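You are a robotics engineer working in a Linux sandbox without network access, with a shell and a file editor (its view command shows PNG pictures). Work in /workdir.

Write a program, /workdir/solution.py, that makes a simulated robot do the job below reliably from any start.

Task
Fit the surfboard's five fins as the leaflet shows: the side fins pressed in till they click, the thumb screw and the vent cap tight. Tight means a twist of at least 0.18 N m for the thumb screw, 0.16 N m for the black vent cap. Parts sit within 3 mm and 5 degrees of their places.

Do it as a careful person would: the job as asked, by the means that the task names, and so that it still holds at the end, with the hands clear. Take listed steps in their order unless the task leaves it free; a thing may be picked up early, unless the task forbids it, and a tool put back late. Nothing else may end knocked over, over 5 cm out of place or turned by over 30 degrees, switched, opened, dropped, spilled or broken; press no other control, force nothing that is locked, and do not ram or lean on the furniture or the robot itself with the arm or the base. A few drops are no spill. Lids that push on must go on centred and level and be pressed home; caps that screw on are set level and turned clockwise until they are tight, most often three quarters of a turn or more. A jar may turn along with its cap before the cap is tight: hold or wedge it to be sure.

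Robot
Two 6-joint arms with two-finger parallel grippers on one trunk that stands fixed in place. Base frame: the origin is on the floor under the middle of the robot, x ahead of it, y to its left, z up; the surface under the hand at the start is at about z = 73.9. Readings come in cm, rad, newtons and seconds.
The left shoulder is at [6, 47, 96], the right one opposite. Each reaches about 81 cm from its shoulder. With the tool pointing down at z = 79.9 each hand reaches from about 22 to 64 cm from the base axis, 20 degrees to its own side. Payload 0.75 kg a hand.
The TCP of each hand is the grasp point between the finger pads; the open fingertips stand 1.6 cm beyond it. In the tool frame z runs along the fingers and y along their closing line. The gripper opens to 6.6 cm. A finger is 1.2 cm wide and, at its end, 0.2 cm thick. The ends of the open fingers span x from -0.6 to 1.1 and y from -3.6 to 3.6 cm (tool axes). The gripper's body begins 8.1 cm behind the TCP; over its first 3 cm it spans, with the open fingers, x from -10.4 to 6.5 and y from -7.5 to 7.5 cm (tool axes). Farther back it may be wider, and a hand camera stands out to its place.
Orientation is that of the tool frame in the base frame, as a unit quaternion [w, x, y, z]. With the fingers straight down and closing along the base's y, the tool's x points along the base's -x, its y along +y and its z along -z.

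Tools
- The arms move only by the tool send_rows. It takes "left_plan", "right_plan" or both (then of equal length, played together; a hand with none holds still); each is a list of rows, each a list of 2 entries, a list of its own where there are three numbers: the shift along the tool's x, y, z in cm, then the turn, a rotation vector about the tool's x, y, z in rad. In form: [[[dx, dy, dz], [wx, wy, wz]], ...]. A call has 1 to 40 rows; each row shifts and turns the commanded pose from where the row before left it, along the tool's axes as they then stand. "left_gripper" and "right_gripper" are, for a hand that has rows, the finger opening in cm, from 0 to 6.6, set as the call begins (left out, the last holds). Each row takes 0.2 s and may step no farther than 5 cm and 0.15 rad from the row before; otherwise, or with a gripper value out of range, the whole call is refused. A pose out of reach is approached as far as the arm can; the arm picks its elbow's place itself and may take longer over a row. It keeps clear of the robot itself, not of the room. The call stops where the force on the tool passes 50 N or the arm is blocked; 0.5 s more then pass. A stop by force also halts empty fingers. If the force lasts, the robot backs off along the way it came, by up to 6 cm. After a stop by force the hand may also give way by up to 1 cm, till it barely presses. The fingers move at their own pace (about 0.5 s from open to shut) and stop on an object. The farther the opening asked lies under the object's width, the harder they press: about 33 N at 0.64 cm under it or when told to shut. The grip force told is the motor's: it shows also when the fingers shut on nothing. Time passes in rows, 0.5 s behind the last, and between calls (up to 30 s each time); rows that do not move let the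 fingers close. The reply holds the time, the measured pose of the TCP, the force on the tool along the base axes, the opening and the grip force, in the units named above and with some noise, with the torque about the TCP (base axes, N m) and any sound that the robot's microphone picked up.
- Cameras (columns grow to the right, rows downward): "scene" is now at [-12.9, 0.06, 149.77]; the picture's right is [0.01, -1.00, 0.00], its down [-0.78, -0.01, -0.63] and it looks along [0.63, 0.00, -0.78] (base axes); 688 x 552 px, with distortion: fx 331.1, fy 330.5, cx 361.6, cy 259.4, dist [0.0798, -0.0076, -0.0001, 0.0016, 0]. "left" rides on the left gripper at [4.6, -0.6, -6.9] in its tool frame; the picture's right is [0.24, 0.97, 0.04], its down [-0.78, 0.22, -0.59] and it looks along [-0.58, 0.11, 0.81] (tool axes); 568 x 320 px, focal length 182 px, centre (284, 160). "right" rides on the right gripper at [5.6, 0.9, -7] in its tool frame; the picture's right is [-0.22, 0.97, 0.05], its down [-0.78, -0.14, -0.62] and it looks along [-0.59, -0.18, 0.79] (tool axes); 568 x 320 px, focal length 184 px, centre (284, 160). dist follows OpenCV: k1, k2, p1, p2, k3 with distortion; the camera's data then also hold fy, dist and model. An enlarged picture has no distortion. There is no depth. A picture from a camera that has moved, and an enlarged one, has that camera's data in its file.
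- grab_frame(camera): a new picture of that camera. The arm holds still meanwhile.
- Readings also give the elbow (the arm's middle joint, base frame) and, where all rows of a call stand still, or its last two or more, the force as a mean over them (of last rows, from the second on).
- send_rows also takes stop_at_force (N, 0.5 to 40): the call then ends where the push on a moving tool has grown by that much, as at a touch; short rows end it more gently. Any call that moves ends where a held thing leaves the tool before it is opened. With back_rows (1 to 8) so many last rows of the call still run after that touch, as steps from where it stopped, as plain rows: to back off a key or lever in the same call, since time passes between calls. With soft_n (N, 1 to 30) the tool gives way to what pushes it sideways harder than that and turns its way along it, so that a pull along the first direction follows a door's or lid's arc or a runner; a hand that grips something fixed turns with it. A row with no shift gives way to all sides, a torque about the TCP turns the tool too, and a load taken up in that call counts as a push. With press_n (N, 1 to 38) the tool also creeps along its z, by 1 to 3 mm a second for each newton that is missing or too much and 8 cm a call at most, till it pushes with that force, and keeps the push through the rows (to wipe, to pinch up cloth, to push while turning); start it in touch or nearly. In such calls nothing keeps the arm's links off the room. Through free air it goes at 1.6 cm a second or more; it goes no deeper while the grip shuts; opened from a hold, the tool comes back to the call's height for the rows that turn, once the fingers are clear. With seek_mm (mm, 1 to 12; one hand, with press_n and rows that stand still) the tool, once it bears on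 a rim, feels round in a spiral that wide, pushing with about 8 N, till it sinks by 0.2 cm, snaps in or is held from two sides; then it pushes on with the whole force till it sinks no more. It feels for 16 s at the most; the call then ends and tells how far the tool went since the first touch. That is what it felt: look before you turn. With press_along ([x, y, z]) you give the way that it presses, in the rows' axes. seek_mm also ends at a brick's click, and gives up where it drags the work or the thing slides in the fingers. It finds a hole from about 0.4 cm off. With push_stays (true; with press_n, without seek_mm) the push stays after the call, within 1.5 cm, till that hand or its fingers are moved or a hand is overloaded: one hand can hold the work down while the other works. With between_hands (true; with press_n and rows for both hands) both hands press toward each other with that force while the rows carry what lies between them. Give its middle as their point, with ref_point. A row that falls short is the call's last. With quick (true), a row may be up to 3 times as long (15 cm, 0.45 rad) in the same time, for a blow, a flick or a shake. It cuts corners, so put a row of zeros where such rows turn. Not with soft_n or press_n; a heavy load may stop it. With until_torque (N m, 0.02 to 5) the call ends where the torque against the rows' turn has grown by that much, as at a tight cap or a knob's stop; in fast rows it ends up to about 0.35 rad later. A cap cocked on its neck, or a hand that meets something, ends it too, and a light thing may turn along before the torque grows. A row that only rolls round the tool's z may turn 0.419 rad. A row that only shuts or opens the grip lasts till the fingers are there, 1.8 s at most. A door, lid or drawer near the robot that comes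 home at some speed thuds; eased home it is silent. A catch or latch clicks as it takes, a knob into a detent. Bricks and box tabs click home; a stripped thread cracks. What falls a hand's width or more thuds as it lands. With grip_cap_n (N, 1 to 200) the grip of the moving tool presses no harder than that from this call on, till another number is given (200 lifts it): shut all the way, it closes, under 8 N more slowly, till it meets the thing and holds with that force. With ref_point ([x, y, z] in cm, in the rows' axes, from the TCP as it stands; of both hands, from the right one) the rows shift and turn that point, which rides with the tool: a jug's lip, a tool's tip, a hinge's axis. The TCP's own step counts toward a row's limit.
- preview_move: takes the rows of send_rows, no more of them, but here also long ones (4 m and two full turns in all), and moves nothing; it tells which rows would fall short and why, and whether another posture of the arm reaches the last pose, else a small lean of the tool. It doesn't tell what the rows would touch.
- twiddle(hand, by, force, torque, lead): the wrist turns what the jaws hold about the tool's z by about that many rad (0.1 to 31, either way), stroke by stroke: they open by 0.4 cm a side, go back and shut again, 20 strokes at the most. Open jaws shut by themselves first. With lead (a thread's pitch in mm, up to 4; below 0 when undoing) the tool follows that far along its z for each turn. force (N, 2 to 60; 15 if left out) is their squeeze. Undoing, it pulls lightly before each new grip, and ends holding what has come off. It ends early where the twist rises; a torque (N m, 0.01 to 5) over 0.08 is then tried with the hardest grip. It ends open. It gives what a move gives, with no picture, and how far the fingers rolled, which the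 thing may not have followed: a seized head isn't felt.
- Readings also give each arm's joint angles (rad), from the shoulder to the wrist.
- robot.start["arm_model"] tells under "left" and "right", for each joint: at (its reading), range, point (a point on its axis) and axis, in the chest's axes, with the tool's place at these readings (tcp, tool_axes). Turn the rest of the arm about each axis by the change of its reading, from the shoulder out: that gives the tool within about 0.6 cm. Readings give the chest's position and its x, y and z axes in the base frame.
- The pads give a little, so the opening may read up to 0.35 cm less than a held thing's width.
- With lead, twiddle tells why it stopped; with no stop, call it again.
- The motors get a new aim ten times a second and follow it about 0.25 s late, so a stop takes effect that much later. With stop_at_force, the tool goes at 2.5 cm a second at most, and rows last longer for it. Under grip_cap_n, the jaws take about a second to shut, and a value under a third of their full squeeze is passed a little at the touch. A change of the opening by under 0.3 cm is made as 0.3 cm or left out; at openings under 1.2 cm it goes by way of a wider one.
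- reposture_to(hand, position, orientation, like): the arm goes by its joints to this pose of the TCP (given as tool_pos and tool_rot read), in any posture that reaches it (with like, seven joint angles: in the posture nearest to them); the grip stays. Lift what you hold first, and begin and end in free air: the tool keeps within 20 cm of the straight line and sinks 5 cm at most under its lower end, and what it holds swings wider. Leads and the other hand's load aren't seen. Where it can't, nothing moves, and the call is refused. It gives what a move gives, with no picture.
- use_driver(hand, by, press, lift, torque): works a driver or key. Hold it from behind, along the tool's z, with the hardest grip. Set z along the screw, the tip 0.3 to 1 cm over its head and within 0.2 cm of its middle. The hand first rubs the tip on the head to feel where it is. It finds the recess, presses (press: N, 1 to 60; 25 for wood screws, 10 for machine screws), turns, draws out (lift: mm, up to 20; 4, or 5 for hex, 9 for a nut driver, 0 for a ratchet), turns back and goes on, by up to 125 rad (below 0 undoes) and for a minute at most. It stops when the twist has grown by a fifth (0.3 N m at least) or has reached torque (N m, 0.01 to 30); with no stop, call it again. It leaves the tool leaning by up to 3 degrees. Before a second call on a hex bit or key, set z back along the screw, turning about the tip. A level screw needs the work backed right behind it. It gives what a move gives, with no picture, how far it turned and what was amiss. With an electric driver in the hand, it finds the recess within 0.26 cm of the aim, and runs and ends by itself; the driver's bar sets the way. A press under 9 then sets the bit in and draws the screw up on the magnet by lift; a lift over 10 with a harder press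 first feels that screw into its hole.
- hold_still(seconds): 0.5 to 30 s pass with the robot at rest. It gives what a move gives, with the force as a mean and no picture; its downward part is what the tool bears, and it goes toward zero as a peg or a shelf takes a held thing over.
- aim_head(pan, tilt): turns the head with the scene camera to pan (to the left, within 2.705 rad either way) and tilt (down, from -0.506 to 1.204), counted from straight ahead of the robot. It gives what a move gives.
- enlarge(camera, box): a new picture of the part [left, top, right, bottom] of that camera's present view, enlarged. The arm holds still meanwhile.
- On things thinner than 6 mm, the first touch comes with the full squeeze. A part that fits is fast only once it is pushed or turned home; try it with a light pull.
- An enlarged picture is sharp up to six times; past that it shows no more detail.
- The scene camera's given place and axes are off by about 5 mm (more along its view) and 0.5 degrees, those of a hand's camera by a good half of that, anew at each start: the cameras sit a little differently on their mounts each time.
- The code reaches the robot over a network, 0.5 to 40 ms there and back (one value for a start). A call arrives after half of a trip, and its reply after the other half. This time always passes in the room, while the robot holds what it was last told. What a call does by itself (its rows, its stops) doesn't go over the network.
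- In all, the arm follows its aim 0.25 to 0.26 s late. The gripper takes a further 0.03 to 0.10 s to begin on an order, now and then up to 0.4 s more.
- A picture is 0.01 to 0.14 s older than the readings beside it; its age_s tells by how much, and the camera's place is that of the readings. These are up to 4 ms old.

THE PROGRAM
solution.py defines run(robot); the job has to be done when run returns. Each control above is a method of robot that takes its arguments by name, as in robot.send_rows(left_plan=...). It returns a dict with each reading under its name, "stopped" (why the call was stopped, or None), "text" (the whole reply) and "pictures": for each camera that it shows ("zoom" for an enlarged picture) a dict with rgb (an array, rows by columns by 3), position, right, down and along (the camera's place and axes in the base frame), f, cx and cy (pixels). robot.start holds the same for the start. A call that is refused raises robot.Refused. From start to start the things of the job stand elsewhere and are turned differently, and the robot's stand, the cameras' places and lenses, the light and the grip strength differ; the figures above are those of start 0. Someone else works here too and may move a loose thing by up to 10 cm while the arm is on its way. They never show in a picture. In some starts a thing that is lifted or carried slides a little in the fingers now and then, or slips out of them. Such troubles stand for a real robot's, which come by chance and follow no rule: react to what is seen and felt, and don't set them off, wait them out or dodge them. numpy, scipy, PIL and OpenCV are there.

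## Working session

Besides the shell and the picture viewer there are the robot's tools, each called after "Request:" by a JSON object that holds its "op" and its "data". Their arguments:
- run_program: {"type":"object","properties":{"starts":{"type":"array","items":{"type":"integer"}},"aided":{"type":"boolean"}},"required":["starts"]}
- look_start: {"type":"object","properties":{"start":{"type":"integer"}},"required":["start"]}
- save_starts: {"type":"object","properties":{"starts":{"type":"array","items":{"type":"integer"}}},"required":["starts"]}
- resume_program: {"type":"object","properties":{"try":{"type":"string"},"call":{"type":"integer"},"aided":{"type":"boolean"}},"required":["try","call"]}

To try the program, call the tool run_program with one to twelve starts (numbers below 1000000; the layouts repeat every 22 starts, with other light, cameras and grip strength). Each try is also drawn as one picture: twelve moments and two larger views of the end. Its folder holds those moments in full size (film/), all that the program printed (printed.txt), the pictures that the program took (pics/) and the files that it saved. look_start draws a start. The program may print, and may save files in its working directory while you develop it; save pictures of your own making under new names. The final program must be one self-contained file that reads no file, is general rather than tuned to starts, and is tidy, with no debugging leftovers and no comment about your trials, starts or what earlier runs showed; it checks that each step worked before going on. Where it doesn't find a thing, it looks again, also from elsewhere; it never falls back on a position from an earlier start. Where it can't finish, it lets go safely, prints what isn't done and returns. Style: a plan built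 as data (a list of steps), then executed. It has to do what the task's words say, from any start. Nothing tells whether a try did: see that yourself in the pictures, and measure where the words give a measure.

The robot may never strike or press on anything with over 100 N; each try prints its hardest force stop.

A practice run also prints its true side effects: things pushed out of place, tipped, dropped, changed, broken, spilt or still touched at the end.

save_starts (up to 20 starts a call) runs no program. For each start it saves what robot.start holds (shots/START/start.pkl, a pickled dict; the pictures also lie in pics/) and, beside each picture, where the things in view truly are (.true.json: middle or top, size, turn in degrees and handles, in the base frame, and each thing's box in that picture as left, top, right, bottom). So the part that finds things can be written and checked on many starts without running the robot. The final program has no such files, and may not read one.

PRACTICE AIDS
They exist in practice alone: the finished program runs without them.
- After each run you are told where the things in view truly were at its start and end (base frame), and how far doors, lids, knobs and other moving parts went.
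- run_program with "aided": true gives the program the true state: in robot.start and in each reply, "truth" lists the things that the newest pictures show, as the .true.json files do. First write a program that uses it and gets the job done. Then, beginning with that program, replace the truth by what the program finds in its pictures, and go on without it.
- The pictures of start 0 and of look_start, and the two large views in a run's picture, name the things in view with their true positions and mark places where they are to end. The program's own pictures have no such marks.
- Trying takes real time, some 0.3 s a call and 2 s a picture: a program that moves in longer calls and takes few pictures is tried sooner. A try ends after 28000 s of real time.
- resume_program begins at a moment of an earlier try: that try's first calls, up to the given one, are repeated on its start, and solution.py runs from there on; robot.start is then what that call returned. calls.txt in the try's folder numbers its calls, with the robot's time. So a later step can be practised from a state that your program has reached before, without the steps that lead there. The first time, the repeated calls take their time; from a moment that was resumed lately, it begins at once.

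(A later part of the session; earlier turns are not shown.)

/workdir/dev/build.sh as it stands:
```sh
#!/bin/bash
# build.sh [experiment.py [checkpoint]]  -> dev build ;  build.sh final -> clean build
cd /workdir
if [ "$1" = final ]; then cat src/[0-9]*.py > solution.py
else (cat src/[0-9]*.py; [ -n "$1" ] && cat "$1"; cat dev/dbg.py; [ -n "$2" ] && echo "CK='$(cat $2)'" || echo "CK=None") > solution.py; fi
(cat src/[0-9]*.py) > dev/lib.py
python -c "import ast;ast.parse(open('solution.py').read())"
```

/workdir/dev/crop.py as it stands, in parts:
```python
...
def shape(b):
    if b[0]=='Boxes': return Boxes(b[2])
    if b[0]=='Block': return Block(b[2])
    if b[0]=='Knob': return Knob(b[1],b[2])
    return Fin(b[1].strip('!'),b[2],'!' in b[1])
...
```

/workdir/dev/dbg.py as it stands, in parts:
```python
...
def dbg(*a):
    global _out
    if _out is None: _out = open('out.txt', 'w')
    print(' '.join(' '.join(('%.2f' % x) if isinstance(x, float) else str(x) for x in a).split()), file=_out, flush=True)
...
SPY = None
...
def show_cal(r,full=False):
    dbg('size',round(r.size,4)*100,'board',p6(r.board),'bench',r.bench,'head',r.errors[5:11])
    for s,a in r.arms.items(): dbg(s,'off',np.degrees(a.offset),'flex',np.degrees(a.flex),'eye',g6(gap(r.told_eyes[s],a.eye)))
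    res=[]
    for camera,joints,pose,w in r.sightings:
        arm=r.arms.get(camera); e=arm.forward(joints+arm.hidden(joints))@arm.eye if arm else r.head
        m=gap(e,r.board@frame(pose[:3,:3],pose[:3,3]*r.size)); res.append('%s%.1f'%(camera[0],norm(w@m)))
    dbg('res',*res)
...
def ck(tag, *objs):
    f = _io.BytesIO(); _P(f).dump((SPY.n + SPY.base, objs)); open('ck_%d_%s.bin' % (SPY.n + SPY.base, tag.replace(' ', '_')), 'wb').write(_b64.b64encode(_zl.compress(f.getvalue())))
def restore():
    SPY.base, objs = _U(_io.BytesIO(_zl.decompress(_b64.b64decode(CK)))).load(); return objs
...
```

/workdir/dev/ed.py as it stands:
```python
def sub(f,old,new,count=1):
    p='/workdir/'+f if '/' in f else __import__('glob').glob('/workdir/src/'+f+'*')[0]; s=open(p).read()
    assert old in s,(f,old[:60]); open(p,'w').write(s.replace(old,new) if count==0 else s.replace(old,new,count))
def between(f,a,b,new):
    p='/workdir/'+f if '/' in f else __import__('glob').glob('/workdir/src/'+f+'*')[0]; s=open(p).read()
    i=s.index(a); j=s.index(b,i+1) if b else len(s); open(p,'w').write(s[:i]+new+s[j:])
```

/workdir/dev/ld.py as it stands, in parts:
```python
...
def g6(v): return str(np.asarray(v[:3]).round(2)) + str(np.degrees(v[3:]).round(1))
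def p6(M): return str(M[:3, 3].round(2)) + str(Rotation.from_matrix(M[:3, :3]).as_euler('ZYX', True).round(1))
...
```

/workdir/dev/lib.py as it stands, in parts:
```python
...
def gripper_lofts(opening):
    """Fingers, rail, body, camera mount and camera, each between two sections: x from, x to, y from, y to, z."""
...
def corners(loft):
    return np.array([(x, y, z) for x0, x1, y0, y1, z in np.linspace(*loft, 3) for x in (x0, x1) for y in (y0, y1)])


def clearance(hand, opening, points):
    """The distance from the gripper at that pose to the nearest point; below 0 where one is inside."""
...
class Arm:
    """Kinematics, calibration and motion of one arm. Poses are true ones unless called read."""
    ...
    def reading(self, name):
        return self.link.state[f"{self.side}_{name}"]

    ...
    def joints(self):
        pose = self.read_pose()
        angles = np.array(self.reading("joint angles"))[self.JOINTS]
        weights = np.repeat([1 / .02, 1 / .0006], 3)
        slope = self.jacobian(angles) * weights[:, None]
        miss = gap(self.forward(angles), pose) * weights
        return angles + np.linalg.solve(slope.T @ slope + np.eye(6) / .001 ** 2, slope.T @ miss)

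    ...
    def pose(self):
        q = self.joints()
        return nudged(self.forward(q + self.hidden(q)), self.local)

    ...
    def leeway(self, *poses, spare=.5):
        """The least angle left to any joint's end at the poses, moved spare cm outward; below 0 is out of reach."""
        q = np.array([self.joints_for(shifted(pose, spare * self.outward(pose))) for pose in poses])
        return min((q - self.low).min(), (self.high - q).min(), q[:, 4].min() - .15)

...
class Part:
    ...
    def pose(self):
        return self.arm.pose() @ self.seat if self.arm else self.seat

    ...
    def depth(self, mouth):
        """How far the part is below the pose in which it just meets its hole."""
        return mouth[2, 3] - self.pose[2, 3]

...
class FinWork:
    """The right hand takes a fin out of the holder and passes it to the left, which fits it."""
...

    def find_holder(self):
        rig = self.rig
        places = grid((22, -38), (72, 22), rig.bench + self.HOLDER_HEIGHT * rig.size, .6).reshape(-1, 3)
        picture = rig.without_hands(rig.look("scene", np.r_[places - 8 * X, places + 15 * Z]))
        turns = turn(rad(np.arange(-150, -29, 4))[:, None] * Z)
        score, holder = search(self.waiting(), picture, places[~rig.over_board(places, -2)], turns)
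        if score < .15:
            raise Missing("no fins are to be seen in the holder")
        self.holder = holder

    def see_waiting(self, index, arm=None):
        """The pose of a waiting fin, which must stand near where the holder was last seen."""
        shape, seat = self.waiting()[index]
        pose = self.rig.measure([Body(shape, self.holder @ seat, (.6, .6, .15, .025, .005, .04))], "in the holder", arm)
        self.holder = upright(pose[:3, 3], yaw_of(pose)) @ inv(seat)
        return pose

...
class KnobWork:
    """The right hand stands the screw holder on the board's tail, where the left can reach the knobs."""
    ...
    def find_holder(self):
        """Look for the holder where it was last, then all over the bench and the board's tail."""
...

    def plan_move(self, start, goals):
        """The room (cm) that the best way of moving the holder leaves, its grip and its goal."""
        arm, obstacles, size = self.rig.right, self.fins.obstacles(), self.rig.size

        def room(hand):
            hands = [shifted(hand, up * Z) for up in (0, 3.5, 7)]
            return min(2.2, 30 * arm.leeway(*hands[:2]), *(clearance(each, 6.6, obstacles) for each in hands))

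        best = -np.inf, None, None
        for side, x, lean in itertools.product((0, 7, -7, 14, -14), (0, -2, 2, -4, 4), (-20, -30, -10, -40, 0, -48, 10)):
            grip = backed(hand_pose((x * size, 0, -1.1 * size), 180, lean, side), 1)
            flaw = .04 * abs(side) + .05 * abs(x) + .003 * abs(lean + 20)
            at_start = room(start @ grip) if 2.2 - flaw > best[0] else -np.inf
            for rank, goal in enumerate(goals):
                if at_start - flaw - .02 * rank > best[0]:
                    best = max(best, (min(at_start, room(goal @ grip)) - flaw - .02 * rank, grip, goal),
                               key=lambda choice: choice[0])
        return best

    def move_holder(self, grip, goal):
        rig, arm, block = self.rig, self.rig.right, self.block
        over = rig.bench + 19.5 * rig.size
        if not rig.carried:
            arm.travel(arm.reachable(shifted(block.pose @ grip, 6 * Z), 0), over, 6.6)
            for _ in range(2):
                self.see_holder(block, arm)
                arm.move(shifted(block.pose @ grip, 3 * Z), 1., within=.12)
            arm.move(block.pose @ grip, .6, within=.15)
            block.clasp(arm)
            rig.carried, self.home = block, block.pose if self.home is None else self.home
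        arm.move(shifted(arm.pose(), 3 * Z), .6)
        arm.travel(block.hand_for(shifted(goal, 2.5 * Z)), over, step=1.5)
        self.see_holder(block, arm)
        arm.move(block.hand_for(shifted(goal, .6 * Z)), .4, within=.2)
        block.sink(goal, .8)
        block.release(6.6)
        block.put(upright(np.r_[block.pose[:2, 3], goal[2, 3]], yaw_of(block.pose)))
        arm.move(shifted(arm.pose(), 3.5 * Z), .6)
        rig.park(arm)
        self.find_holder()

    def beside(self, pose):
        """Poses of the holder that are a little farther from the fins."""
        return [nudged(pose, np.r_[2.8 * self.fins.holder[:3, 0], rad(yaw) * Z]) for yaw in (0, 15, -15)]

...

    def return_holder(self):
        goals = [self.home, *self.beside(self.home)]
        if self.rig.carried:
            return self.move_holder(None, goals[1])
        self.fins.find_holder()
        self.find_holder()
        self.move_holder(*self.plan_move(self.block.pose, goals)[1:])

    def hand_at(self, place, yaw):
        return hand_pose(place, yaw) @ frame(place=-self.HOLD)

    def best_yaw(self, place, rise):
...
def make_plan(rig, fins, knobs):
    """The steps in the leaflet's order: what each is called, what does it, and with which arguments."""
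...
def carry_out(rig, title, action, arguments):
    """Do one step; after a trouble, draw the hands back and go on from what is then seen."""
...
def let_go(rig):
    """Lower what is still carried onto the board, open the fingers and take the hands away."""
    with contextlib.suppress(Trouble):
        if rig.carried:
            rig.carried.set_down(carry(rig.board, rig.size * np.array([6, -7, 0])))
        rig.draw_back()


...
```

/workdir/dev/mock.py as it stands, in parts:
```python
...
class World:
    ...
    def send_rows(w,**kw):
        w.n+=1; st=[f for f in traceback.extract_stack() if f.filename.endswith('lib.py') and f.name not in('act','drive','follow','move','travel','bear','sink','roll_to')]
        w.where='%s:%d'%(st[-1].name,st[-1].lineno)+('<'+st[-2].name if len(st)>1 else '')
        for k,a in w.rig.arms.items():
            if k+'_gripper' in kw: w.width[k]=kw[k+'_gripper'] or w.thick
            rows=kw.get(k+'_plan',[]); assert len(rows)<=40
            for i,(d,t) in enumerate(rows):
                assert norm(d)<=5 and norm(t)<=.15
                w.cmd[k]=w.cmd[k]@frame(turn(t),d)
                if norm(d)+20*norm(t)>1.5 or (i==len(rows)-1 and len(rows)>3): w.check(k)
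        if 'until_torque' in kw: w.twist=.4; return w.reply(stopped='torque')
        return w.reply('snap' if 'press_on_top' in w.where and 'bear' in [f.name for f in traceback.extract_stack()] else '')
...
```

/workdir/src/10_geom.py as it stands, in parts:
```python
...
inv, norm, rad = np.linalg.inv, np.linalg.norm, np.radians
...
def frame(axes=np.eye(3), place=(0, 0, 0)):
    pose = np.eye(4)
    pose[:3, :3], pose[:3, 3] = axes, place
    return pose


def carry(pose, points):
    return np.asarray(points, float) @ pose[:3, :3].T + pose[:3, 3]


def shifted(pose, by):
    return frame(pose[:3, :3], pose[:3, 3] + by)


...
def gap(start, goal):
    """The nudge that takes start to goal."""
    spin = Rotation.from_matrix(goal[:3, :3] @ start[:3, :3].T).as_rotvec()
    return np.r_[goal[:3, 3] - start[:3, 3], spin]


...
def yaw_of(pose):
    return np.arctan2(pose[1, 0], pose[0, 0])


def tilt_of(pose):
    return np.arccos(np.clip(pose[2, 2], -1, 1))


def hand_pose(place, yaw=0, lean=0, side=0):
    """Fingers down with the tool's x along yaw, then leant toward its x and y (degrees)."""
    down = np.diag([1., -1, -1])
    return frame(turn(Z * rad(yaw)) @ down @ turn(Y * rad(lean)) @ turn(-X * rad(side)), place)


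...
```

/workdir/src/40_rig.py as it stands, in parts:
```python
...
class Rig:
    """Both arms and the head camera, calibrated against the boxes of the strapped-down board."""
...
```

```bash
cd /workdir/dev && python - <<'E'
from ed import *
between('60','    def plan_move','    def move_holder','''    def grip_on_holder(self, along, lean, side):
        """The right hand's pose across the holder, with the fingertips just clear of what it stands on."""
        hand = hand_pose(0 * X, 180, lean, side)
        tips = carry(hand, np.concatenate([corners(loft)[:4] for loft in gripper_lofts(6.6)[:2]]))
        return shifted(hand, along * X - np.r_[tips[:, :2].mean(0), tips[:, 2].min() + self.block.shape.depth - .35])

    def plan_move(self, start, goals):
        """The room (cm) that the best way of moving the holder leaves, its grip and its goal."""
        arm, obstacles = self.rig.right, self.fins.obstacles()

        def room(hand):
            hands = [shifted(hand, up * Z) for up in (0, 3, 6, 9)]
            return min(1.8, 30 * arm.leeway(*hands[:2]), *(clearance(each, 6.6, obstacles) for each in hands))

        best = -np.inf, None, None
        for side, along, lean in itertools.product((0, 7, -7, 14, -14), (0, -2, 2, -4, 4), (-20, -30, -10, -40, 0, -48, 10)):
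            grip = self.grip_on_holder(along, lean, side)
            flaw = .05 * abs(side) + .05 * abs(along) + .003 * abs(lean + 20)
            at_start = room(start @ grip) if 1.8 - flaw > best[0] else -np.inf
            for rank, goal in enumerate(goals):
                if at_start - flaw - .02 * rank > best[0]:
                    best = max(best, (min(at_start, room(goal @ grip)) - flaw - .02 * rank, grip, goal),
                               key=lambda choice: choice[0])
        return best

''')
between('60','    def return_holder','    def hand_at','''    def return_holder(self):
        if self.rig.carried:
            return self.move_holder(None, self.beside(self.home)[0])
        self.fins.find_holder()
        self.find_holder()
        room, grip, goal = self.plan_move(self.block.pose, [self.home])
        if room < .9:
            room, grip, goal = self.plan_move(self.block.pose, [self.home, *self.beside(self.home)])
        self.move_holder(grip, goal)

''')
sub('60','''    def find_holder(self):''','''    def find_holder(self):''')
sub('50','''        self.holder = holder

''','''        self.holder = holder
        self.see_waiting(0)

''')
sub('dev/mock.py',"('act','drive'","('act','call','drive'")
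E
./build.sh final; time (seq 0 21 | H=1 xargs -n11 -P2 python mock.py | sort -n | cut -c1-250; seq 1000 1023 | H=1 xargs -n12 -P2 python mock.py | sort -n | cut -c1-250)
```

```text
0 ok 39 x-3 l48 s0>[ 7 -7] x-3 l48 s0>[ 36 -19] 
1 ok 37 x-3 l48 s7>[ 9 -7] x-3 l48 s7>[43  0] 
2 ok 39 x-3 l48 s7>[ 6 -8] x-3 l48 s7>[ 44 -11] 
3 ok 37 x-3 l40 s0>[ 6 -9] x-3 l40 s0>[ 40 -15] 
4 ok 37 x-1 l40 s0>[ 8 -8] x-1 l40 s0>[44 -3] 
5 ok 39 x-1 l48 s0>[ 8 -8] x-1 l48 s0>[ 43 -15] 
6 ok 37 x-1 l40 s0>[  4 -10] x-1 l40 s0>[43  4] 
7 ok 37 x-1 l40 s0>[ 8 -8] x-1 l40 s0>[39  0] 
8 ok 37 x-1 l30 s0>[10 -8] x-1 l30 s0>[45 -4] 
9 ok 37 x-1 l48 s0>[ 6 -8] x-1 l48 s0>[45  0] 
10 ok 39 x-1 l40 s0>[ 8 -8] x-1 l40 s0>[46 -6] 
11 ok 37 x-1 l40 s0>[ 8 -8] x-1 l40 s0>[41  1] 
12 ok 54 x1 l-10 s0>[46 -1] x-3 l40 s-7>[ 9 -7] x-3 l40 s-7>[46 -1] 
13 ok 37 x-3 l40 s0>[ 6 -8] x-3 l40 s0>[37 -5] 
14 ok 37 x-2 l20 s0>[ 9 -7] x-2 l20 s0>[41 -5] 
15 ok 37 x-1 l40 s-7>[ 6 -8] x-1 l40 s-7>[42 -7] 
16 ok 39 x-1 l48 s0>[ 6 -8] x-1 l48 s0>[ 44 -16] 
17 ok 37 x-1 l40 s0>[ 8 -8] x-1 l40 s0>[40 -4] 
18 ok 37 x-1 l40 s-7>[ 6 -9] x-1 l40 s-7>[ 40 -16] 
19 ok 56 x1 l-10 s0>[ 44 -12] x-5 l48 s0>[ 4 -9] x-5 l48 s0>[ 44 -12] 
20 ok 37 x-3 l30 s0>[ 7 -7] x-3 l30 s0>[44 -8] 
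21 ok 39 x-1 l48 s0>[ 8 -8] x-1 l48 s0>[36  3] 
1000 ok 54 x0 l0 s0>[46 -1] x1 l40 s0>[10 -8] x1 l40 s0>[46 -1] 
1001 ok 56 x1 l-10 s0>[43 -4] x-1 l30 s0>[10 -8] x-1 l30 s0>[43 -4] 
1002 ok 54 x0 l10 s14>[43  0] x-1 l48 s0>[ 9 -7] x-1 l48 s0>[43  0] 
1003 ok 54 x2 l-0 s14>[ 44 -10] x-5 l40 s-7>[ 4 -9] x-5 l40 s-7>[ 44 -10] 
1004 ok 37 x-3 l30 s0>[ 7 -7] x-3 l30 s0>[38  3] 
1005 ok 54 x0 l-0 s14>[41 -3] x-1 l48 s0>[ 7 -7] x-1 l48 s0>[41 -3] 
1006 ok 55 x-0 l20 s0>[46  2] x-1 l40 s0>[ 8 -8] x-3 l48 s13>[43  3] 
1007 ok 39 x-3 l48 s0>[ 7 -7] x-3 l48 s0>[ 37 -16] 
1008 ok 37 x-1 l40 s-7>[ 6 -8] x-1 l40 s-7>[ 41 -19] 
1009 ok 37 x-3 l40 s0>[ 6 -8] x-3 l40 s0>[35 -9] 
1010 ok 39 x-5 l48 s-7>[ 9 -7] x-5 l48 s-7>[ 42 -17] 
1011 ok 39 x-5 l48 s0>[ 4 -9] x-5 l48 s0>[ 39 -13] 
1012 ok 37 x-5 l48 s7>[ 6 -8] x-5 l48 s7>[ 39 -11] 
1013 ok 37 x-4 l20 s0>[10 -8] x-4 l20 s0>[44  0] 
1014 ok 56 x0 l0 s0>[ 40 -14] x-5 l48 s0>[ 9 -7] x-5 l48 s0>[ 40 -14] r hand waiting move_holder:1337<fetch_holder   0.9; r hand waiting move_holder:1341<fetch_holder  c 0.9; r hand waiting move_holder:1345<fetch_holder  c 1.0; r hand waiting move_ho
1015 ok 54 x5 l-10 s7>[41 -4] x-5 l40 s0>[ 6 -8] x-5 l40 s0>[41 -4] 
1016 ok 54 x0 l-0 s7>[42 -1] x-4 l20 s0>[ 9 -7] x-4 l20 s0>[42 -1] 
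1017 ok 54 x-3 l30 s14>[39  2] x-3 l48 s-7>[10 -8] x-3 l48 s-7>[39  2] 
1018 ok 39 x-3 l48 s0>[10 -8] x-3 l48 s0>[ 38 -17] 
1019 ok 37 x-1 l40 s0>[ 9 -7] x-1 l40 s0>[45 -5] 
1020 ok 37 x-2 l20 s0>[ 8 -8] x-2 l20 s0>[42  4] 
1021 ok 54 x0 l10 s0>[41  4] x-1 l48 s0>[ 9 -7] x-1 l48 s0>[41  4] 
1022 ok 39 x-5 l48 s0>[ 7 -7] x-5 l48 s0>[36 -9] 
1023 ok 54 x-0 l20 s0>[43 -6] x-5 l40 s-13>[ 9 -7] x-5 l40 s-13>[41 -5] 
real	3m10.901s
user	4m17.651s
sys	0m0.698s
```

```bash
cd /workdir/dev && cat > e5.py <<'E'


def _wrap(cls,name,after):
    f=getattr(cls,name)
    def g(s,*a,**k):
        v=f(s,*a,**k); after(s,v,*a,**k); return v
    setattr(cls,name,g)
_wrap(Part,'bear',lambda s,v,mouth,force,deeper,aside=(0,0): dbg('#%d'%SPY.n,'f',force,np.array(aside) if any(aside) else '',g6(gap(mouth,s.pose)),'F',np.round(s.arm.reading('contact_force')).astype(int)))
_wrap(Part,'sink',lambda s,v,mouth,*a: dbg('sink',s.shape.name,v,s.depth(mouth)))
_wrap(Part,'clasp',lambda s,v,arm: dbg('take #%d'%SPY.n,s.shape.name,arm.side,p6(s.seat),arm.reading('width')))
def _stroke(s,knob,torque,felt,f=KnobWork.stroke):
    n,p,q=len(felt),knob.pose[:3,3],knob.arm.joints()[5]; f(s,knob,torque,felt); dbg('stroke',q-knob.arm.joints()[5],carry(inv(knob.arm.pose()),p),'h',s.height-s.rig.board[2,3],*[round(100*x) for x in felt[n:]])
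KnobWork.stroke=_stroke
_wrap(KnobWork,'see_held',lambda s,v,kn: dbg('held #%d'%SPY.n,p6(kn.seat),'local',g6(kn.arm.local),'yaw',np.degrees(yaw_of(kn.arm.pose()))))
_wrap(KnobWork,'plan_move',lambda s,v,*a: dbg('plan',v[0],p6(v[1]),carry(inv(s.rig.board),v[2][:3,3])))
_wrap(FinWork,'see_held',lambda s,v,fin: dbg('held #%d'%SPY.n,p6(inv(fin.seat)),'local',g6(s.rig.left.local)))
_wrap(FinWork,'set_in',lambda s,v,fin,box: dbg('in',box,'tilt',np.degrees(tilt_of(v))))
_wrap(FinWork,'way_out',lambda s,v,*a: dbg('drawn',norm(gap(v[0],v[1])[:3])))
_wrap(FinWork,'misfit',lambda s,v,shape,box: dbg('final',box,v is not None and g6((v.reshape(2,3)@s.rig.board[:3,:3]).ravel()),s.clicked))
_pt=FinWork.press_on_top
def _press(s,*a):
    b=Arm.bear
    def bb(arm,goals,force,point): b(arm,goals,force,point); dbg('top',force,(arm.pose()@frame(place=(.3,0,1.65)))[:3,3]-point,arm.reading('contact_force'))
    Arm.bear=bb
    try: _pt(s,*a)
    finally: Arm.bear=b
FinWork.press_on_top=_press
def run(robot):
    if CK: r,w,k,first=restore()
    else: r=Rig(robot); w=FinWork(r); k=KnobWork(r,w); first=0
    for i,(title,action,args) in list(enumerate(make_plan(r,w,k)))[first:]:
        if i>2: ck(title[:22],r,w,k,i)
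        def act(*a):
            try: action(*a)
            except Trouble as t: dbg('TROUBLE #%d'%SPY.n,t,[f.name for f in _tb.extract_tb(t.__traceback__)][1:]); raise
        dbg('STEP #%d'%SPY.n,title)
        if not carry_out(r,title,act,args): let_go(r); print('GAVE UP',title); return dbg('GAVE UP')
        if i==2: show_cal(r)
    dbg('DONE'); print('DONE')
E
./build.sh e5.py; time (echo 0 4 12 19 | xargs -n2 -P2 python mock.py | sort -n | cut -c1-650)
```

```text
0 ok 316 x-3 l48 s0>[ 7 -7] x-3 l48 s0>[ 36 -19] l hand board set_in:1434<insert  c 0.4; l screw board tighten:1489   0.3
4 ok 324 x-1 l30 s0>[10 -8] x-1 l30 s0>[44 -3] l hand board set_in:1434<insert  c 0.6; l screw board tighten:1489   0.4
12 ok 332 x1 l-10 s0>[46 -1] x-3 l40 s-7>[ 9 -7] x-3 l40 s-7>[46 -1] l hand board set_in:1434<insert  c 0.5; l screw board tighten:1489   0.4
19 ok 333 x1 l-10 s0>[ 44 -12] x-5 l48 s0>[ 4 -9] x-5 l48 s0>[ 44 -12] l hand board set_in:1434<insert  c 0.5; l screw board tighten:1489   0.4cat: e5.py: No such file or directory

real	0m52.096s
user	1m13.358s
sys	0m0.292s
```

```bash
cd /workdir && dev/build.sh dev/e5.py && tail -3 solution.py | cut -c1-100
```

```text
    SPY.base, objs = _U(_io.BytesIO(_zl.decompress(_b64.b64decode(CK)))).load(); return objs
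Spy.base = 0
CK=None
```

Request:
{"op": "run_program", "data": {"starts": [0,1,2,5,7,9,11,12,14,18,19,21], "aided": true}}

```text
start 0: the program ran to its end; ended at 1916 s after 1203 calls; force stops 0; side effects: none; picture: runs/020_start0/film.png
truly, at the start (base frame, cm): red centre fin middle [54.3, 4.2, 81.8], turned -90.0 degrees; orange fin middle [31.4, 2.2, 80.9], turned -90.0 degrees; orange fin middle [37.0, 2.2, 80.9], turned -90.0 degrees; yellow fin middle [42.6, 2.5, 79.6], turned -90.0 degrees; yellow fin middle [48.2, 2.5, 79.6], turned -90.0 degrees; thumb screw middle [29.5, -14.4, 76.4], turned -139.0 degrees; black vent cap middle [34.9, -12.8, 76.4], turned 54.0 degrees; screw holder middle [32.2, -13.6, 75.0], turned -73.0 degrees; fin holder middle [42.6, 3.4, 75.1], turned -90.0 degrees
truly, at the end (base frame, cm): red centre fin middle [48.5, 24.5, 87.8], turned -87.0 degrees; orange fin middle [33.7, 38.1, 86.9], turned -87.0 degrees; orange fin middle [61.8, 39.5, 86.9], turned -87.0 degrees; yellow fin middle [37.9, 26.4, 85.7], turned -87.0 degrees; yellow fin middle [58.8, 27.5, 85.7], turned -87.0 degrees; thumb screw middle [48.1, 33.0, 82.9], turned -122.0 degrees; black vent cap middle [47.4, 45.6, 82.6], turned -24.0 degrees; screw holder middle [33.0, -14.2, 75.0], turned -77.0 degrees
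DONE

start 1: the program ran to its end; ended at 1257 s after 832 calls; force stops 0; side effects: none; picture: runs/020_start1/film.png
truly, at the start (base frame, cm): red centre fin middle [54.8, -4.9, 81.4], turned -89.0 degrees; orange fin middle [31.9, -7.3, 80.4], turned -89.0 degrees; orange fin middle [37.5, -7.2, 80.4], turned -89.0 degrees; yellow fin middle [43.1, -6.8, 79.2], turned -89.0 degrees; yellow fin middle [48.8, -6.7, 79.2], turned -89.0 degrees; thumb screw middle [48.5, -23.2, 75.9], turned -1.0 degrees; black vent cap middle [53.1, -20.0, 75.9], turned 69.0 degrees; fin holder middle [43.1, -5.9, 74.7], turned -89.0 degrees; screw holder middle [50.8, -21.6, 74.6], turned -55.0 degrees
truly, at the end (base frame, cm): red centre fin middle [49.1, 21.1, 87.4], turned -87.0 degrees; orange fin middle [34.4, 34.9, 86.5], turned -87.0 degrees; orange fin middle [62.5, 36.1, 86.5], turned -88.0 degrees; yellow fin middle [38.5, 23.2, 85.2], turned -88.0 degrees; yellow fin middle [59.5, 24.0, 85.2], turned -88.0 degrees; thumb screw middle [48.7, 29.7, 82.5], turned 70.0 degrees; black vent cap middle [48.2, 42.4, 82.1], turned -14.0 degrees; screw holder middle [50.8, -21.4, 74.6], turned -54.0 degrees; fin holder middle [43.2, -5.9, 74.7], turned -89.0 degrees
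DONE

start 2: the program ran to its end; ended at 1849 s after 1164 calls; force stops 0; side effects: none; picture: runs/020_start2/film.png
truly, at the start (base frame, cm): red centre fin middle [60.5, -6.5, 82.2], turned -86.0 degrees; orange fin middle [37.5, -10.0, 81.2], turned -86.0 degrees; orange fin middle [43.2, -9.7, 81.2], turned -86.0 degrees; yellow fin middle [48.8, -9.0, 80.0], turned -87.0 degrees; yellow fin middle [54.5, -8.6, 80.0], turned -86.0 degrees; thumb screw middle [37.4, -24.3, 76.7], turned -58.0 degrees; black vent cap middle [42.7, -26.5, 76.7], turned -79.0 degrees; screw holder middle [40.1, -25.4, 75.4], turned -113.0 degrees; fin holder middle [48.7, -8.1, 75.5], turned -86.0 degrees
truly, at the end (base frame, cm): red centre fin middle [49.4, 19.7, 88.3], turned -89.0 degrees; orange fin middle [34.9, 33.8, 87.3], turned -89.0 degrees; orange fin middle [63.3, 34.5, 87.3], turned -89.0 degrees; yellow fin middle [38.8, 21.9, 86.1], turned -88.0 degrees; yellow fin middle [60.0, 22.4, 86.1], turned -89.0 degrees; thumb screw middle [49.2, 28.3, 83.3], turned -41.0 degrees; black vent cap middle [48.9, 41.1, 83.0], turned 127.0 degrees; screw holder middle [40.2, -25.2, 75.4], turned -113.0 degrees; fin holder middle [48.8, -8.1, 75.5], turned -86.0 degrees
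DONE

start 5: the program ran to its end; ended at 1083 s after 641 calls; force stops 0; side effects: none; picture: runs/020_start5/film.png
truly, at the start (base frame, cm): red centre fin middle [61.9, -7.4, 81.6], turned -106.0 degrees; orange fin middle [38.6, -2.9, 80.6], turned -107.0 degrees; orange fin middle [44.2, -4.5, 80.6], turned -106.0 degrees; yellow fin middle [49.8, -5.8, 79.3], turned -106.0 degrees; yellow fin middle [55.3, -7.4, 79.3], turned -106.0 degrees; thumb screw middle [36.0, -23.2, 75.9], turned 149.0 degrees; black vent cap middle [41.5, -25.2, 75.9], turned -148.0 degrees; screw holder middle [38.8, -24.2, 74.6], turned -110.0 degrees; fin holder middle [50.1, -4.9, 74.7], turned -106.0 degrees
truly, at the end (base frame, cm): red centre fin middle [49.8, 20.5, 87.7], turned -85.0 degrees; orange fin middle [38.0, -5.1, 80.6], turned -103.0 degrees; orange fin middle [43.7, -6.4, 80.6], turned -102.0 degrees; yellow fin middle [49.4, -7.2, 79.3], turned -102.0 degrees; yellow fin middle [55.1, -8.4, 79.3], turned -102.0 degrees; thumb screw middle [49.1, 29.3, 82.7], turned 22.0 degrees; black vent cap middle [48.0, 42.3, 82.3], turned 139.0 degrees
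put the screw holder back: the screw holder is not to be seen where it was
put the screw holder back: the screw holder is not to be seen where it was
put the screw holder back: the screw holder is not to be seen where it was
put the screw holder back: the screw holder is not to be seen where it was
GAVE UP put the screw holder back

start 7: the program ran to its end; ended at 1656 s after 1052 calls; force stops 0; side effects: none; picture: runs/020_start7/film.png
truly, at the start (base frame, cm): red centre fin middle [60.4, -10.7, 82.7], turned -106.0 degrees; orange fin middle [36.2, -6.1, 81.6], turned -106.0 degrees; orange fin middle [42.0, -7.7, 81.6], turned -106.0 degrees; yellow fin middle [47.8, -9.0, 80.3], turned -106.0 degrees; yellow fin middle [53.6, -10.7, 80.3], turned -106.0 degrees; thumb screw middle [47.2, -23.7, 76.8], turned 169.0 degrees; black vent cap middle [53.1, -24.8, 76.8], turned 167.0 degrees; screw holder middle [50.2, -24.3, 75.4], turned -101.0 degrees; fin holder middle [48.1, -8.1, 75.5], turned -106.0 degrees
truly, at the end (base frame, cm): red centre fin middle [51.3, 16.1, 89.1], turned -90.0 degrees; orange fin middle [36.2, 31.3, 88.1], turned -90.0 degrees; orange fin middle [66.2, 31.5, 88.1], turned -90.0 degrees; yellow fin middle [40.1, 18.6, 86.7], turned -90.0 degrees; yellow fin middle [62.5, 18.8, 86.7], turned -90.0 degrees; thumb screw middle [51.2, 25.2, 83.8], turned -123.0 degrees; black vent cap middle [51.1, 38.7, 83.4], turned 153.0 degrees; screw holder middle [50.4, -24.2, 75.4], turned -100.0 degrees; fin holder middle [48.1, -8.1, 75.5], turned -106.0 degrees
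DONE

start 9: the program ran to its end; ended at 1255 s after 839 calls; force stops 0; side effects: none; picture: runs/020_start9/film.png
truly, at the start (base frame, cm): red centre fin middle [55.2, -2.9, 82.1], turned -111.0 degrees; orange fin middle [31.8, 3.9, 81.1], turned -111.0 degrees; orange fin middle [37.4, 1.7, 81.1], turned -111.0 degrees; yellow fin middle [43.0, -0.1, 79.8], turned -111.0 degrees; yellow fin middle [48.5, -2.3, 79.8], turned -111.0 degrees; thumb screw middle [51.8, -26.5, 76.4], turned 115.0 degrees; black vent cap middle [56.6, -23.0, 76.4], turned 94.0 degrees; fin holder middle [43.4, 0.8, 75.1], turned -111.0 degrees; screw holder middle [54.2, -24.8, 75.0], turned -53.0 degrees
truly, at the end (base frame, cm): red centre fin middle [48.3, 21.6, 88.5], turned -83.0 degrees; orange fin middle [31.9, 35.0, 87.5], turned -84.0 degrees; orange fin middle [61.4, 38.3, 87.5], turned -84.0 degrees; yellow fin middle [37.0, 23.0, 86.2], turned -84.0 degrees; yellow fin middle [59.0, 25.4, 86.2], turned -84.0 degrees; thumb screw middle [47.3, 30.6, 83.3], turned 82.0 degrees; black vent cap middle [45.9, 43.8, 82.9], turned -34.0 degrees; screw holder middle [54.5, -24.8, 75.0], turned -53.0 degrees
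DONE

start 11: the program ran to its end; ended at 145 s after 104 calls; force stops 0; side effects: none; picture: runs/020_start11/film.png
truly, at the start (base frame, cm): red centre fin middle [57.5, -1.8, 81.7], turned -84.0 degrees; orange fin middle [34.1, -6.3, 80.7], turned -84.0 degrees; orange fin middle [39.9, -5.7, 80.7], turned -84.0 degrees; yellow fin middle [45.6, -4.8, 79.4], turned -82.0 degrees; yellow fin middle [51.4, -4.2, 79.4], turned -84.0 degrees; thumb screw middle [50.2, -23.9, 76.0], turned 44.0 degrees; black vent cap middle [56.0, -23.6, 76.0], turned 67.0 degrees; fin holder middle [45.5, -3.9, 74.7], turned -84.0 degrees; screw holder middle [53.1, -23.8, 74.6], turned -86.0 degrees
truly, at the end (base frame, cm): red centre fin middle [57.5, -1.8, 81.7], turned -84.0 degrees; orange fin middle [34.1, -6.3, 80.7], turned -84.0 degrees; orange fin middle [39.9, -5.7, 80.7], turned -84.0 degrees; yellow fin middle [45.6, -4.8, 79.4], turned -82.0 degrees; yellow fin middle [51.4, -4.2, 79.4], turned -84.0 degrees; thumb screw middle [50.2, -23.9, 76.0], turned 44.0 degrees; black vent cap middle [56.0, -23.6, 76.0], turned 67.0 degrees; screw holder middle [53.1, -23.8, 74.6], turned -86.0 degrees
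set the red centre fin in: the red fin is out of reach
set the red centre fin in: the red fin is out of reach
set the red centre fin in: the red fin is out of reach
set the red centre fin in: the red fin is out of reach
GAVE UP set the red centre fin in

start 12: the program ran to its end; ended at 2041 s after 1278 calls; force stops 0; side effects: none; picture: runs/020_start12/film.png
truly, at the start (base frame, cm): red centre fin middle [52.4, -1.6, 81.1], turned -85.0 degrees; orange fin middle [29.3, -5.5, 80.1], turned -85.0 degrees; orange fin middle [35.0, -5.1, 80.1], turned -85.0 degrees; yellow fin middle [40.7, -4.3, 78.9], turned -85.0 degrees; yellow fin middle [46.3, -3.9, 78.9], turned -85.0 degrees; thumb screw middle [45.7, -16.1, 75.6], turned 103.0 degrees; black vent cap middle [51.3, -17.2, 75.6], turned 171.0 degrees; fin holder middle [40.6, -3.4, 74.3], turned -85.0 degrees; screw holder middle [48.5, -16.6, 74.2], turned -101.0 degrees
truly, at the end (base frame, cm): red centre fin middle [47.5, 27.6, 87.2], turned -87.0 degrees; orange fin middle [32.3, 41.3, 86.3], turned -86.0 degrees; orange fin middle [60.8, 43.1, 86.3], turned -86.0 degrees; yellow fin middle [36.7, 29.5, 85.0], turned -86.0 degrees; yellow fin middle [57.9, 30.8, 85.0], turned -87.0 degrees; thumb screw middle [46.9, 36.3, 82.2], turned 156.0 degrees; black vent cap middle [46.1, 49.1, 81.9], turned -52.0 degrees; screw holder middle [48.8, -19.1, 74.2], turned -85.0 degrees; fin holder middle [40.6, -3.4, 74.3], turned -85.0 degrees
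DONE

start 14: the program ran to its end; ended at 1344 s after 898 calls; force stops 0; side effects: none; picture: runs/020_start14/film.png
truly, at the start (base frame, cm): red centre fin middle [57.8, 0.0, 83.2], turned -74.0 degrees; orange fin middle [35.5, -8.6, 82.2], turned -74.0 degrees; orange fin middle [41.1, -7.0, 82.2], turned -74.0 degrees; yellow fin middle [46.6, -5.1, 80.9], turned -74.0 degrees; yellow fin middle [52.3, -3.5, 80.9], turned -74.0 degrees; thumb screw middle [42.4, -24.3, 77.5], turned 21.0 degrees; black vent cap middle [48.1, -25.7, 77.5], turned -1.0 degrees; fin holder middle [46.4, -4.2, 76.2], turned -74.0 degrees; screw holder middle [45.3, -25.0, 76.1], turned -104.0 degrees
truly, at the end (base frame, cm): red centre fin middle [50.3, 16.8, 89.4], turned -90.0 degrees; orange fin middle [35.8, 31.9, 88.5], turned -90.0 degrees; orange fin middle [65.1, 31.6, 88.5], turned -91.0 degrees; yellow fin middle [39.4, 19.5, 87.2], turned -91.0 degrees; yellow fin middle [61.2, 19.3, 87.2], turned -91.0 degrees; thumb screw middle [50.4, 25.7, 84.3], turned -69.0 degrees; black vent cap middle [50.5, 38.9, 83.9], turned 98.0 degrees; screw holder middle [45.2, -24.8, 76.1], turned -102.0 degrees; fin holder middle [46.2, -4.7, 76.2], turned -75.0 degrees
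DONE

start 18: the program ran to its end; ended at 1321 s after 839 calls; force stops 0; side effects: none; picture: runs/020_start18/film.png
truly, at the start (base frame, cm): red centre fin middle [57.8, 0.1, 82.5], turned -84.0 degrees; orange fin middle [32.1, -5.1, 81.4], turned -84.0 degrees; orange fin middle [38.4, -4.4, 81.4], turned -84.0 degrees; yellow fin middle [44.8, -3.4, 80.0], turned -84.0 degrees; yellow fin middle [51.1, -2.6, 80.0], turned -84.0 degrees; thumb screw middle [34.8, -21.0, 76.3], turned 161.0 degrees; black vent cap middle [40.3, -17.7, 76.3], turned 62.0 degrees; screw holder middle [37.5, -19.4, 74.8], turned -59.0 degrees; fin holder middle [44.6, -2.3, 74.9], turned -84.0 degrees
truly, at the end (base frame, cm): red centre fin middle [48.6, 22.4, 89.3], turned -83.0 degrees; orange fin middle [30.8, 36.8, 88.3], turned -83.0 degrees; orange fin middle [62.5, 40.6, 88.3], turned -83.0 degrees; yellow fin middle [36.4, 23.8, 86.8], turned -83.0 degrees; yellow fin middle [60.1, 26.7, 86.8], turned -84.0 degrees; thumb screw middle [47.4, 32.1, 83.7], turned -44.0 degrees; black vent cap middle [45.7, 46.4, 83.3], turned 46.0 degrees; screw holder middle [37.7, -19.3, 74.8], turned -59.0 degrees; fin holder middle [44.4, -2.3, 74.9], turned -84.0 degrees
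DONE

start 19: the program ran to its end; ended at 1439 s after 958 calls; force stops 0; side effects: none; picture: runs/020_start19/film.png
truly, at the start (base frame, cm): red centre fin middle [60.4, -6.2, 83.1], turned -90.0 degrees; orange fin middle [36.3, -8.3, 82.1], turned -90.0 degrees; orange fin middle [42.2, -8.3, 82.1], turned -90.0 degrees; yellow fin middle [48.1, -8.0, 80.8], turned -90.0 degrees; yellow fin middle [54.0, -8.0, 80.8], turned -90.0 degrees; thumb screw middle [39.7, -20.4, 77.4], turned 160.0 degrees; black vent cap middle [45.1, -22.9, 77.4], turned 56.0 degrees; screw holder middle [42.4, -21.6, 76.0], turned -115.0 degrees; fin holder middle [48.1, -7.0, 76.1], turned -90.0 degrees
truly, at the end (base frame, cm): red centre fin middle [52.1, 21.2, 89.4], turned -88.0 degrees; orange fin middle [36.7, 35.7, 88.4], turned -87.0 degrees; orange fin middle [66.1, 36.9, 88.4], turned -87.0 degrees; yellow fin middle [41.0, 23.4, 87.1], turned -87.0 degrees; yellow fin middle [62.9, 24.3, 87.1], turned -87.0 degrees; thumb screw middle [51.7, 30.2, 84.2], turned 124.0 degrees; black vent cap middle [51.1, 43.5, 83.9], turned -104.0 degrees; screw holder middle [42.7, -24.3, 76.0], turned -100.0 degrees; fin holder middle [48.1, -7.0, 76.1], turned -90.0 degrees
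bring the screw holder within reach: something has slipped out of the right hand
DONE

start 21: the program ran to its end; ended at 1307 s after 871 calls; force stops 0; side effects: none; picture: runs/020_start21/film.png
truly, at the start (base frame, cm): red centre fin middle [52.9, 3.7, 82.0], turned -93.0 degrees; orange fin middle [29.4, 2.7, 81.0], turned -93.0 degrees; orange fin middle [35.1, 2.4, 81.0], turned -93.0 degrees; yellow fin middle [40.8, 2.5, 79.7], turned -93.0 degrees; yellow fin middle [46.6, 2.2, 79.7], turned -93.0 degrees; thumb screw middle [49.8, -14.0, 76.4], turned -127.0 degrees; black vent cap middle [54.4, -17.5, 76.4], turned -89.0 degrees; fin holder middle [40.9, 3.4, 75.1], turned -93.0 degrees; screw holder middle [52.1, -15.8, 75.0], turned -127.0 degrees
truly, at the end (base frame, cm): red centre fin middle [51.1, 20.7, 88.1], turned -94.0 degrees; orange fin middle [37.7, 36.3, 87.1], turned -94.0 degrees; orange fin middle [66.3, 34.5, 87.1], turned -94.0 degrees; yellow fin middle [40.5, 24.0, 85.9], turned -94.0 degrees; yellow fin middle [61.9, 22.6, 85.9], turned -94.0 degrees; thumb screw middle [51.6, 29.5, 83.1], turned -97.0 degrees; black vent cap middle [52.4, 42.4, 82.7], turned -110.0 degrees; screw holder middle [52.6, -15.3, 75.0], turned -131.0 degrees
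DONE
```

```bash
cd /workdir/dev && cat > sm.sh <<'E'
#!/bin/bash
# per-step call counts
for d in /workdir/runs/$1_start*; do echo -n "${d##*start}: "; grep -E '^(STEP|TROUBLE)' $d/out.txt | awk '{n=substr($2,2); if(NR>1) printf "%d ", n-p; if($1=="TROUBLE") printf "T "; p=n}'; echo; done
E
chmod +x sm.sh; ./sm.sh 020; for s in 0 2 7 12; do echo == $s; grep -E '^stroke' ../runs/020_start$s/out.txt | cut -c1-190 | awk 'NF>8'; done
```

```text
0: 6 21 22 63 3 43 52 503 52 122 44 66 3 64 3 67 3 63 
1: 5 24 22 66 3 38 54 209 44 55 41 64 3 59 3 72 3 64 
11: 6 24 22 3 T 11 T 11 T 11 T 
12: 7 22 22 67 3 81 55 588 46 74 39 70 3 63 3 70 3 59 
14: 6 22 22 89 3 38 53 217 55 67 46 70 3 65 3 63 3 70 
18: 5 21 22 92 3 41 50 185 48 62 39 72 3 58 3 69 3 60 
19: 5 23 22 68 3 56 T 50 54 207 40 64 42 69 3 57 3 121 3 65 
2: 7 24 22 76 3 41 48 466 47 82 37 80 3 73 3 74 3 72 
21: 7 22 22 73 3 46 54 200 53 57 42 68 3 64 3 62 20 69 
5: 6 22 22 69 3 45 61 209 46 79 24 T 11 T 11 T 11 T 
7: 5 21 22 69 3 39 62 382 46 82 36 65 3 64 3 69 15 63 
9: 6 24 22 70 3 37 45 219 47 46 38 73 3 66 3 60 3 71 
== 0
stroke 5.72 [0.11 0.01 1.48] h 1.46 9 12 10 12 11 11 18 15 9 13 8 12 11 10 13 13 17 11 20 10 15 13 9 9 11 17 18 17 22 15 14 15 11 11 19 15 20 18
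stroke 0.88 [ 0.61 -0. 1.32] h 1.42 12 16 19 22 19 18 17 16 10 16 15 16 16 20 23 23 22 21 21 19 19 11 20 21 22 19 19
stroke 1.19 [-0.21 0.03 1.29] h 1.42 13 16 17 13 10 19 20 26 21 20 19 16 16 17 13 15 17 21 22 20 22 14 18 16 12 12 14 15 20 19 20 17 13 9
stroke 0.80 [ 0.56 -0.02 1.41] h 1.42 18 17 19 20 27 22 17 10 12 16 20 21 25 22 25 25 27 23 13 15 16 22 12 23 23 18
stroke 1.49 [0.4 0.01 1.36] h 1.41 18 17 17 24 17 22 27 24 16 15 15 10 11 16 20 25 21 19 24 21 12 14 13 21 23 22 23 22 24 17 9 9 16 19 22 24 16 22 24 18 12 7 11 18 26
stroke 0.72 [ 0.56 -0.03 1.4 ] h 1.42 13 10 13 16 17 21 18 25 17 11 8 10 21 21 15 20 21 18 15 14
stroke 1.39 [0.24 0.02 1.14] h 1.42 24 17 15 14 17 22 18 22 22 26 23 19 23 23 16 13 14 24 21 21 24 20 23 18 18 7 15 20 21 22 24 20 26 20 19 11 14 13 19 24 21 21 25 18 19
stroke 1.31 [ 0.56 -0.01 1.24] h 1.41 24 23 25 23 19 14 13 17 17 21 22 19 23 22 17 17 16 14 18 16 21 24 27 25 24 18 21 16 17 20 23 23 28 25 21 22 23 25 23 18 11 17 23 22 24
stroke 1.10 [ 0.47 -0.01 1.22] h 1.42 16 23 19 19 21 18 16 13 15 22 19 22 24 19 15 15 15 15 21 22 24 26 21 23 22 20 19 20 15 17 22 18 24 22 25 24
stroke 4.93 [0.16 0.03 1.1 ] h 0.79 25 27 29 29 30 27 34 28 27 27 25 19 20 17 19 18 24 31 28 30 28 27 35 30 27 34 29 28 32 29 27 24 25 24 19 20 22 27 24 34 23 25 32 31 33
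stroke 0.29 [ 0.3 -0.02 1.31] h 0.70 30 25 21 19 17 24 21 26 25 28 27 36 26 29 35 28 32 33 33 34
== 2
stroke 5.73 [ 0.14 -0.02 1.4 ] h 1.58
stroke 5.74 [0.11 0.01 1.46] h 1.52 6 8 12 8 9 11 8 18 10 3 8
stroke 1.62 [0.54 0.08 1.21] h 1.47 9 11 14 15 16 13 19 13 11 20 12 16 14 15 16 17 14 16 20 15 17 17 15 13 19 10 18 17 22 18 18 22 19 19 16 16 16 19 11 17 17 20 23 19 25
stroke 0.71 [0.63 0.05 1.28] h 1.46 20 21 22 23 13 23 17 14 14 15 20 20 16 21 18 23 24 19 21 16 14 15
stroke 1.44 [0.1 0.04 1.3 ] h 1.45 16 11 18 19 24 19 23 26 20 18 17 6 17 17 19 17 22 20 19 26 14 15 12 12 18 20 23 22 19 22 23 22 18 8 14 19 22 21 20 27 23 23 22 16 12
stroke 1.41 [0.16 0.08 1.36] h 1.46 21 21 19 20 15 14 12 16 19 20 22 25 21 22 18 17 16 14 14 22 27 19 25 22 20 19 12 13 12 25 21 21 17 24 19 18 20 8 15 20 21 23 24 22 23
stroke 0.77 [0.63 0.02 1.29] h 1.45 19 19 25 26 21 27 21 24 21 20 9 15 18 18 23 24 24 26 26 21 23 19 20 17 17 22 20
stroke 1.25 [0.01 0.06 1.32] h 1.46 14 18 16 30 22 27 27 24 25 23 14 16 15 14 20 25 22 25 23 26 19 22 19 10 17 22 24 24 25 26 25 18 19 14 17 18 21 22 27 28 26 24 27 17 23
stroke 0.58 [0.54 0. 1.3 ] h 1.46 22 11 18 19 22 28 24 25 26 21 18 14 19 15 15 22 21 25 23 26
stroke 0.73 [ 0.23 -0.07 1.26] h 0.74 15 15 18 24 23 24 21 23 22 28 21 28 27 29 27 27 37 28 36 29 37 36 31 29 36 29 39 39 34 34
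== 7
stroke 5.72 [ 0.24 -0.01 1.1 ] h 1.81
stroke 5.72 [ 0.19 -0.02 1.29] h 1.57 12 13 14 15 20 12 22 24 15 12 11 11 10 16 15 15 16 16 19 21 15 22 18
stroke 1.31 [ 0.29 -0.05 1.13] h 1.52 22 21 21 22 21 23 19 21 19 18 18 19 19 16 22 21 20 24 24 22 21 21 25 23 20 21 18 12 15 25 18 25 21 23 23 26 23 21 23 21 17 17 17 18 19
stroke 1.00 [-0.17 -0.04 1.24] h 1.51 20 24 25 21 25 25 23 22 26 22 22 20 18 19 18 22 22 21 26 19 24 21 31 19 14 18 18 22 24 19 28 24 24 22 24 24 27 18
stroke 1.08 [ 0.23 -0.06 1.84] h 1.51 16 15 18 11 19 18 25 23 26 22 15 17 15 11 20 21 21 24 27 18 19 20 13 13 10 24 24 21 24 27 22 18 17 7
stroke 1.00 [ 0.02 -0.01 1.62] h 1.52 20 24 22 16 12 11 21 24 23 26 24 21 15 12 11 16 21 24 24 25 21 25 15 16 7 19 18 22 25 24 25 20 17
stroke 0.64 [-0.05 -0.04 1.23] h 1.52 21 19 22 22 12 19 22 24 24 23 31 27 21 24 26 27 19 17 15 19 21 24 24 29
stroke 4.28 [0.22 0.04 1.06] h 0.85 15 18 23 12 22 16 15 23 25 28 31 36 26 35 34 30 36 33 27 41 35 38 29 40 37 33 34
== 12
stroke 5.55 [ 0.12 -0. 1.08] h 1.48 9 9 12 9 11 15 8 14 17 14 11 10 9 13 17 12 12 15 17 19 14 19 14 18 10 9 8 17 14 23 18 19 14 19 18 12 11 7 17 17 23 18 20 17 17
stroke 1.08 [0.1 0. 1.55] h 1.45 9 17 16 14 14 21 19 21 19 16 13 10 13 18 16 20 18 18 17 16 14 12 17 18 18 17 19 15 16 18
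stroke 0.97 [ 0.78 -0.05 0.97] h 1.43 21 21 18 21 16 22 13 19 21 23 20 20 26 23 24 27 24 22 22 21 18 12 19 16 21 26 24 26 24 26 20 27 22 20 24
stroke 1.40 [ 0.44 -0.05 1.54] h 1.44 17 13 17 20 18 23 22 20 19 18 15 16 11 17 22 17 23 18 22 13 14 15 13 20 15 26 23 21 17 20 13 13 21 21 22 18 27 21 17 13 15 14
stroke 1.46 [ 0.31 -0.03 1.44] h 1.44 24 22 21 19 15 15 22 26 25 23 20 20 22 19 15 14 14 22 20 24 24 23 21 15 14 9 13 22 18 19 24 22 15 18 12 10 13 16 23 23 23 19 11 11 12
stroke 1.45 [ 0.43 -0.04 1.6 ] h 1.47 18 18 13 9 12 18 14 21 15 20 16 10 10 13 16 18 23 22 16 16 16 3 13 14 14 20 20 15 14 7 13 13 18 21 17 15 12 8
stroke 1.05 [ 0.55 -0.03 1.43] h 1.46 24 21 19 16 14 15 11 15 23 21 25 22 24 14 18 14 14 18 18 22 21 23 20 16 13 5 15 14 20 24 23 18
stroke 1.38 [0.06 0.02 1.35] h 1.45 17 24 21 20 18 15 16 18 15 20 26 24 23 18 22 14 16 13 14 25 24 23 23 22 23 19 19 12 12 21 19 18 22 24 19 21 21 11 15 16 22 27 22 27 22
stroke 0.93 [ 0.45 -0.05 1.56] h 1.45 18 17 24 20 14 11 12 17 18 21 21 21 22 19 17 12 15 18 21 18 19 22 20 18 13 8 10
stroke 0.67 [-0.14 -0. 1.28] h 1.46 16 21 24 25 22 18 23 14 14 15 18 22 22 22 27 21 21 23 20 15 9 17
stroke 1.10 [ 0.47 -0.04 1.43] h 1.45 16 19 23 20 21 18 12 11 17 13 18 19 27 17 16 21 12 11 15 19 25 20 21 22 19 16 11 8 12 17 21 24
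stroke 1.61 [ 0.3 -0.01 1.25] h 0.74 11 12 17 13 11 22 19 23 21 25 27 30 27 30 36 25 39 35 34 28 35 29 35 36 35 34
```

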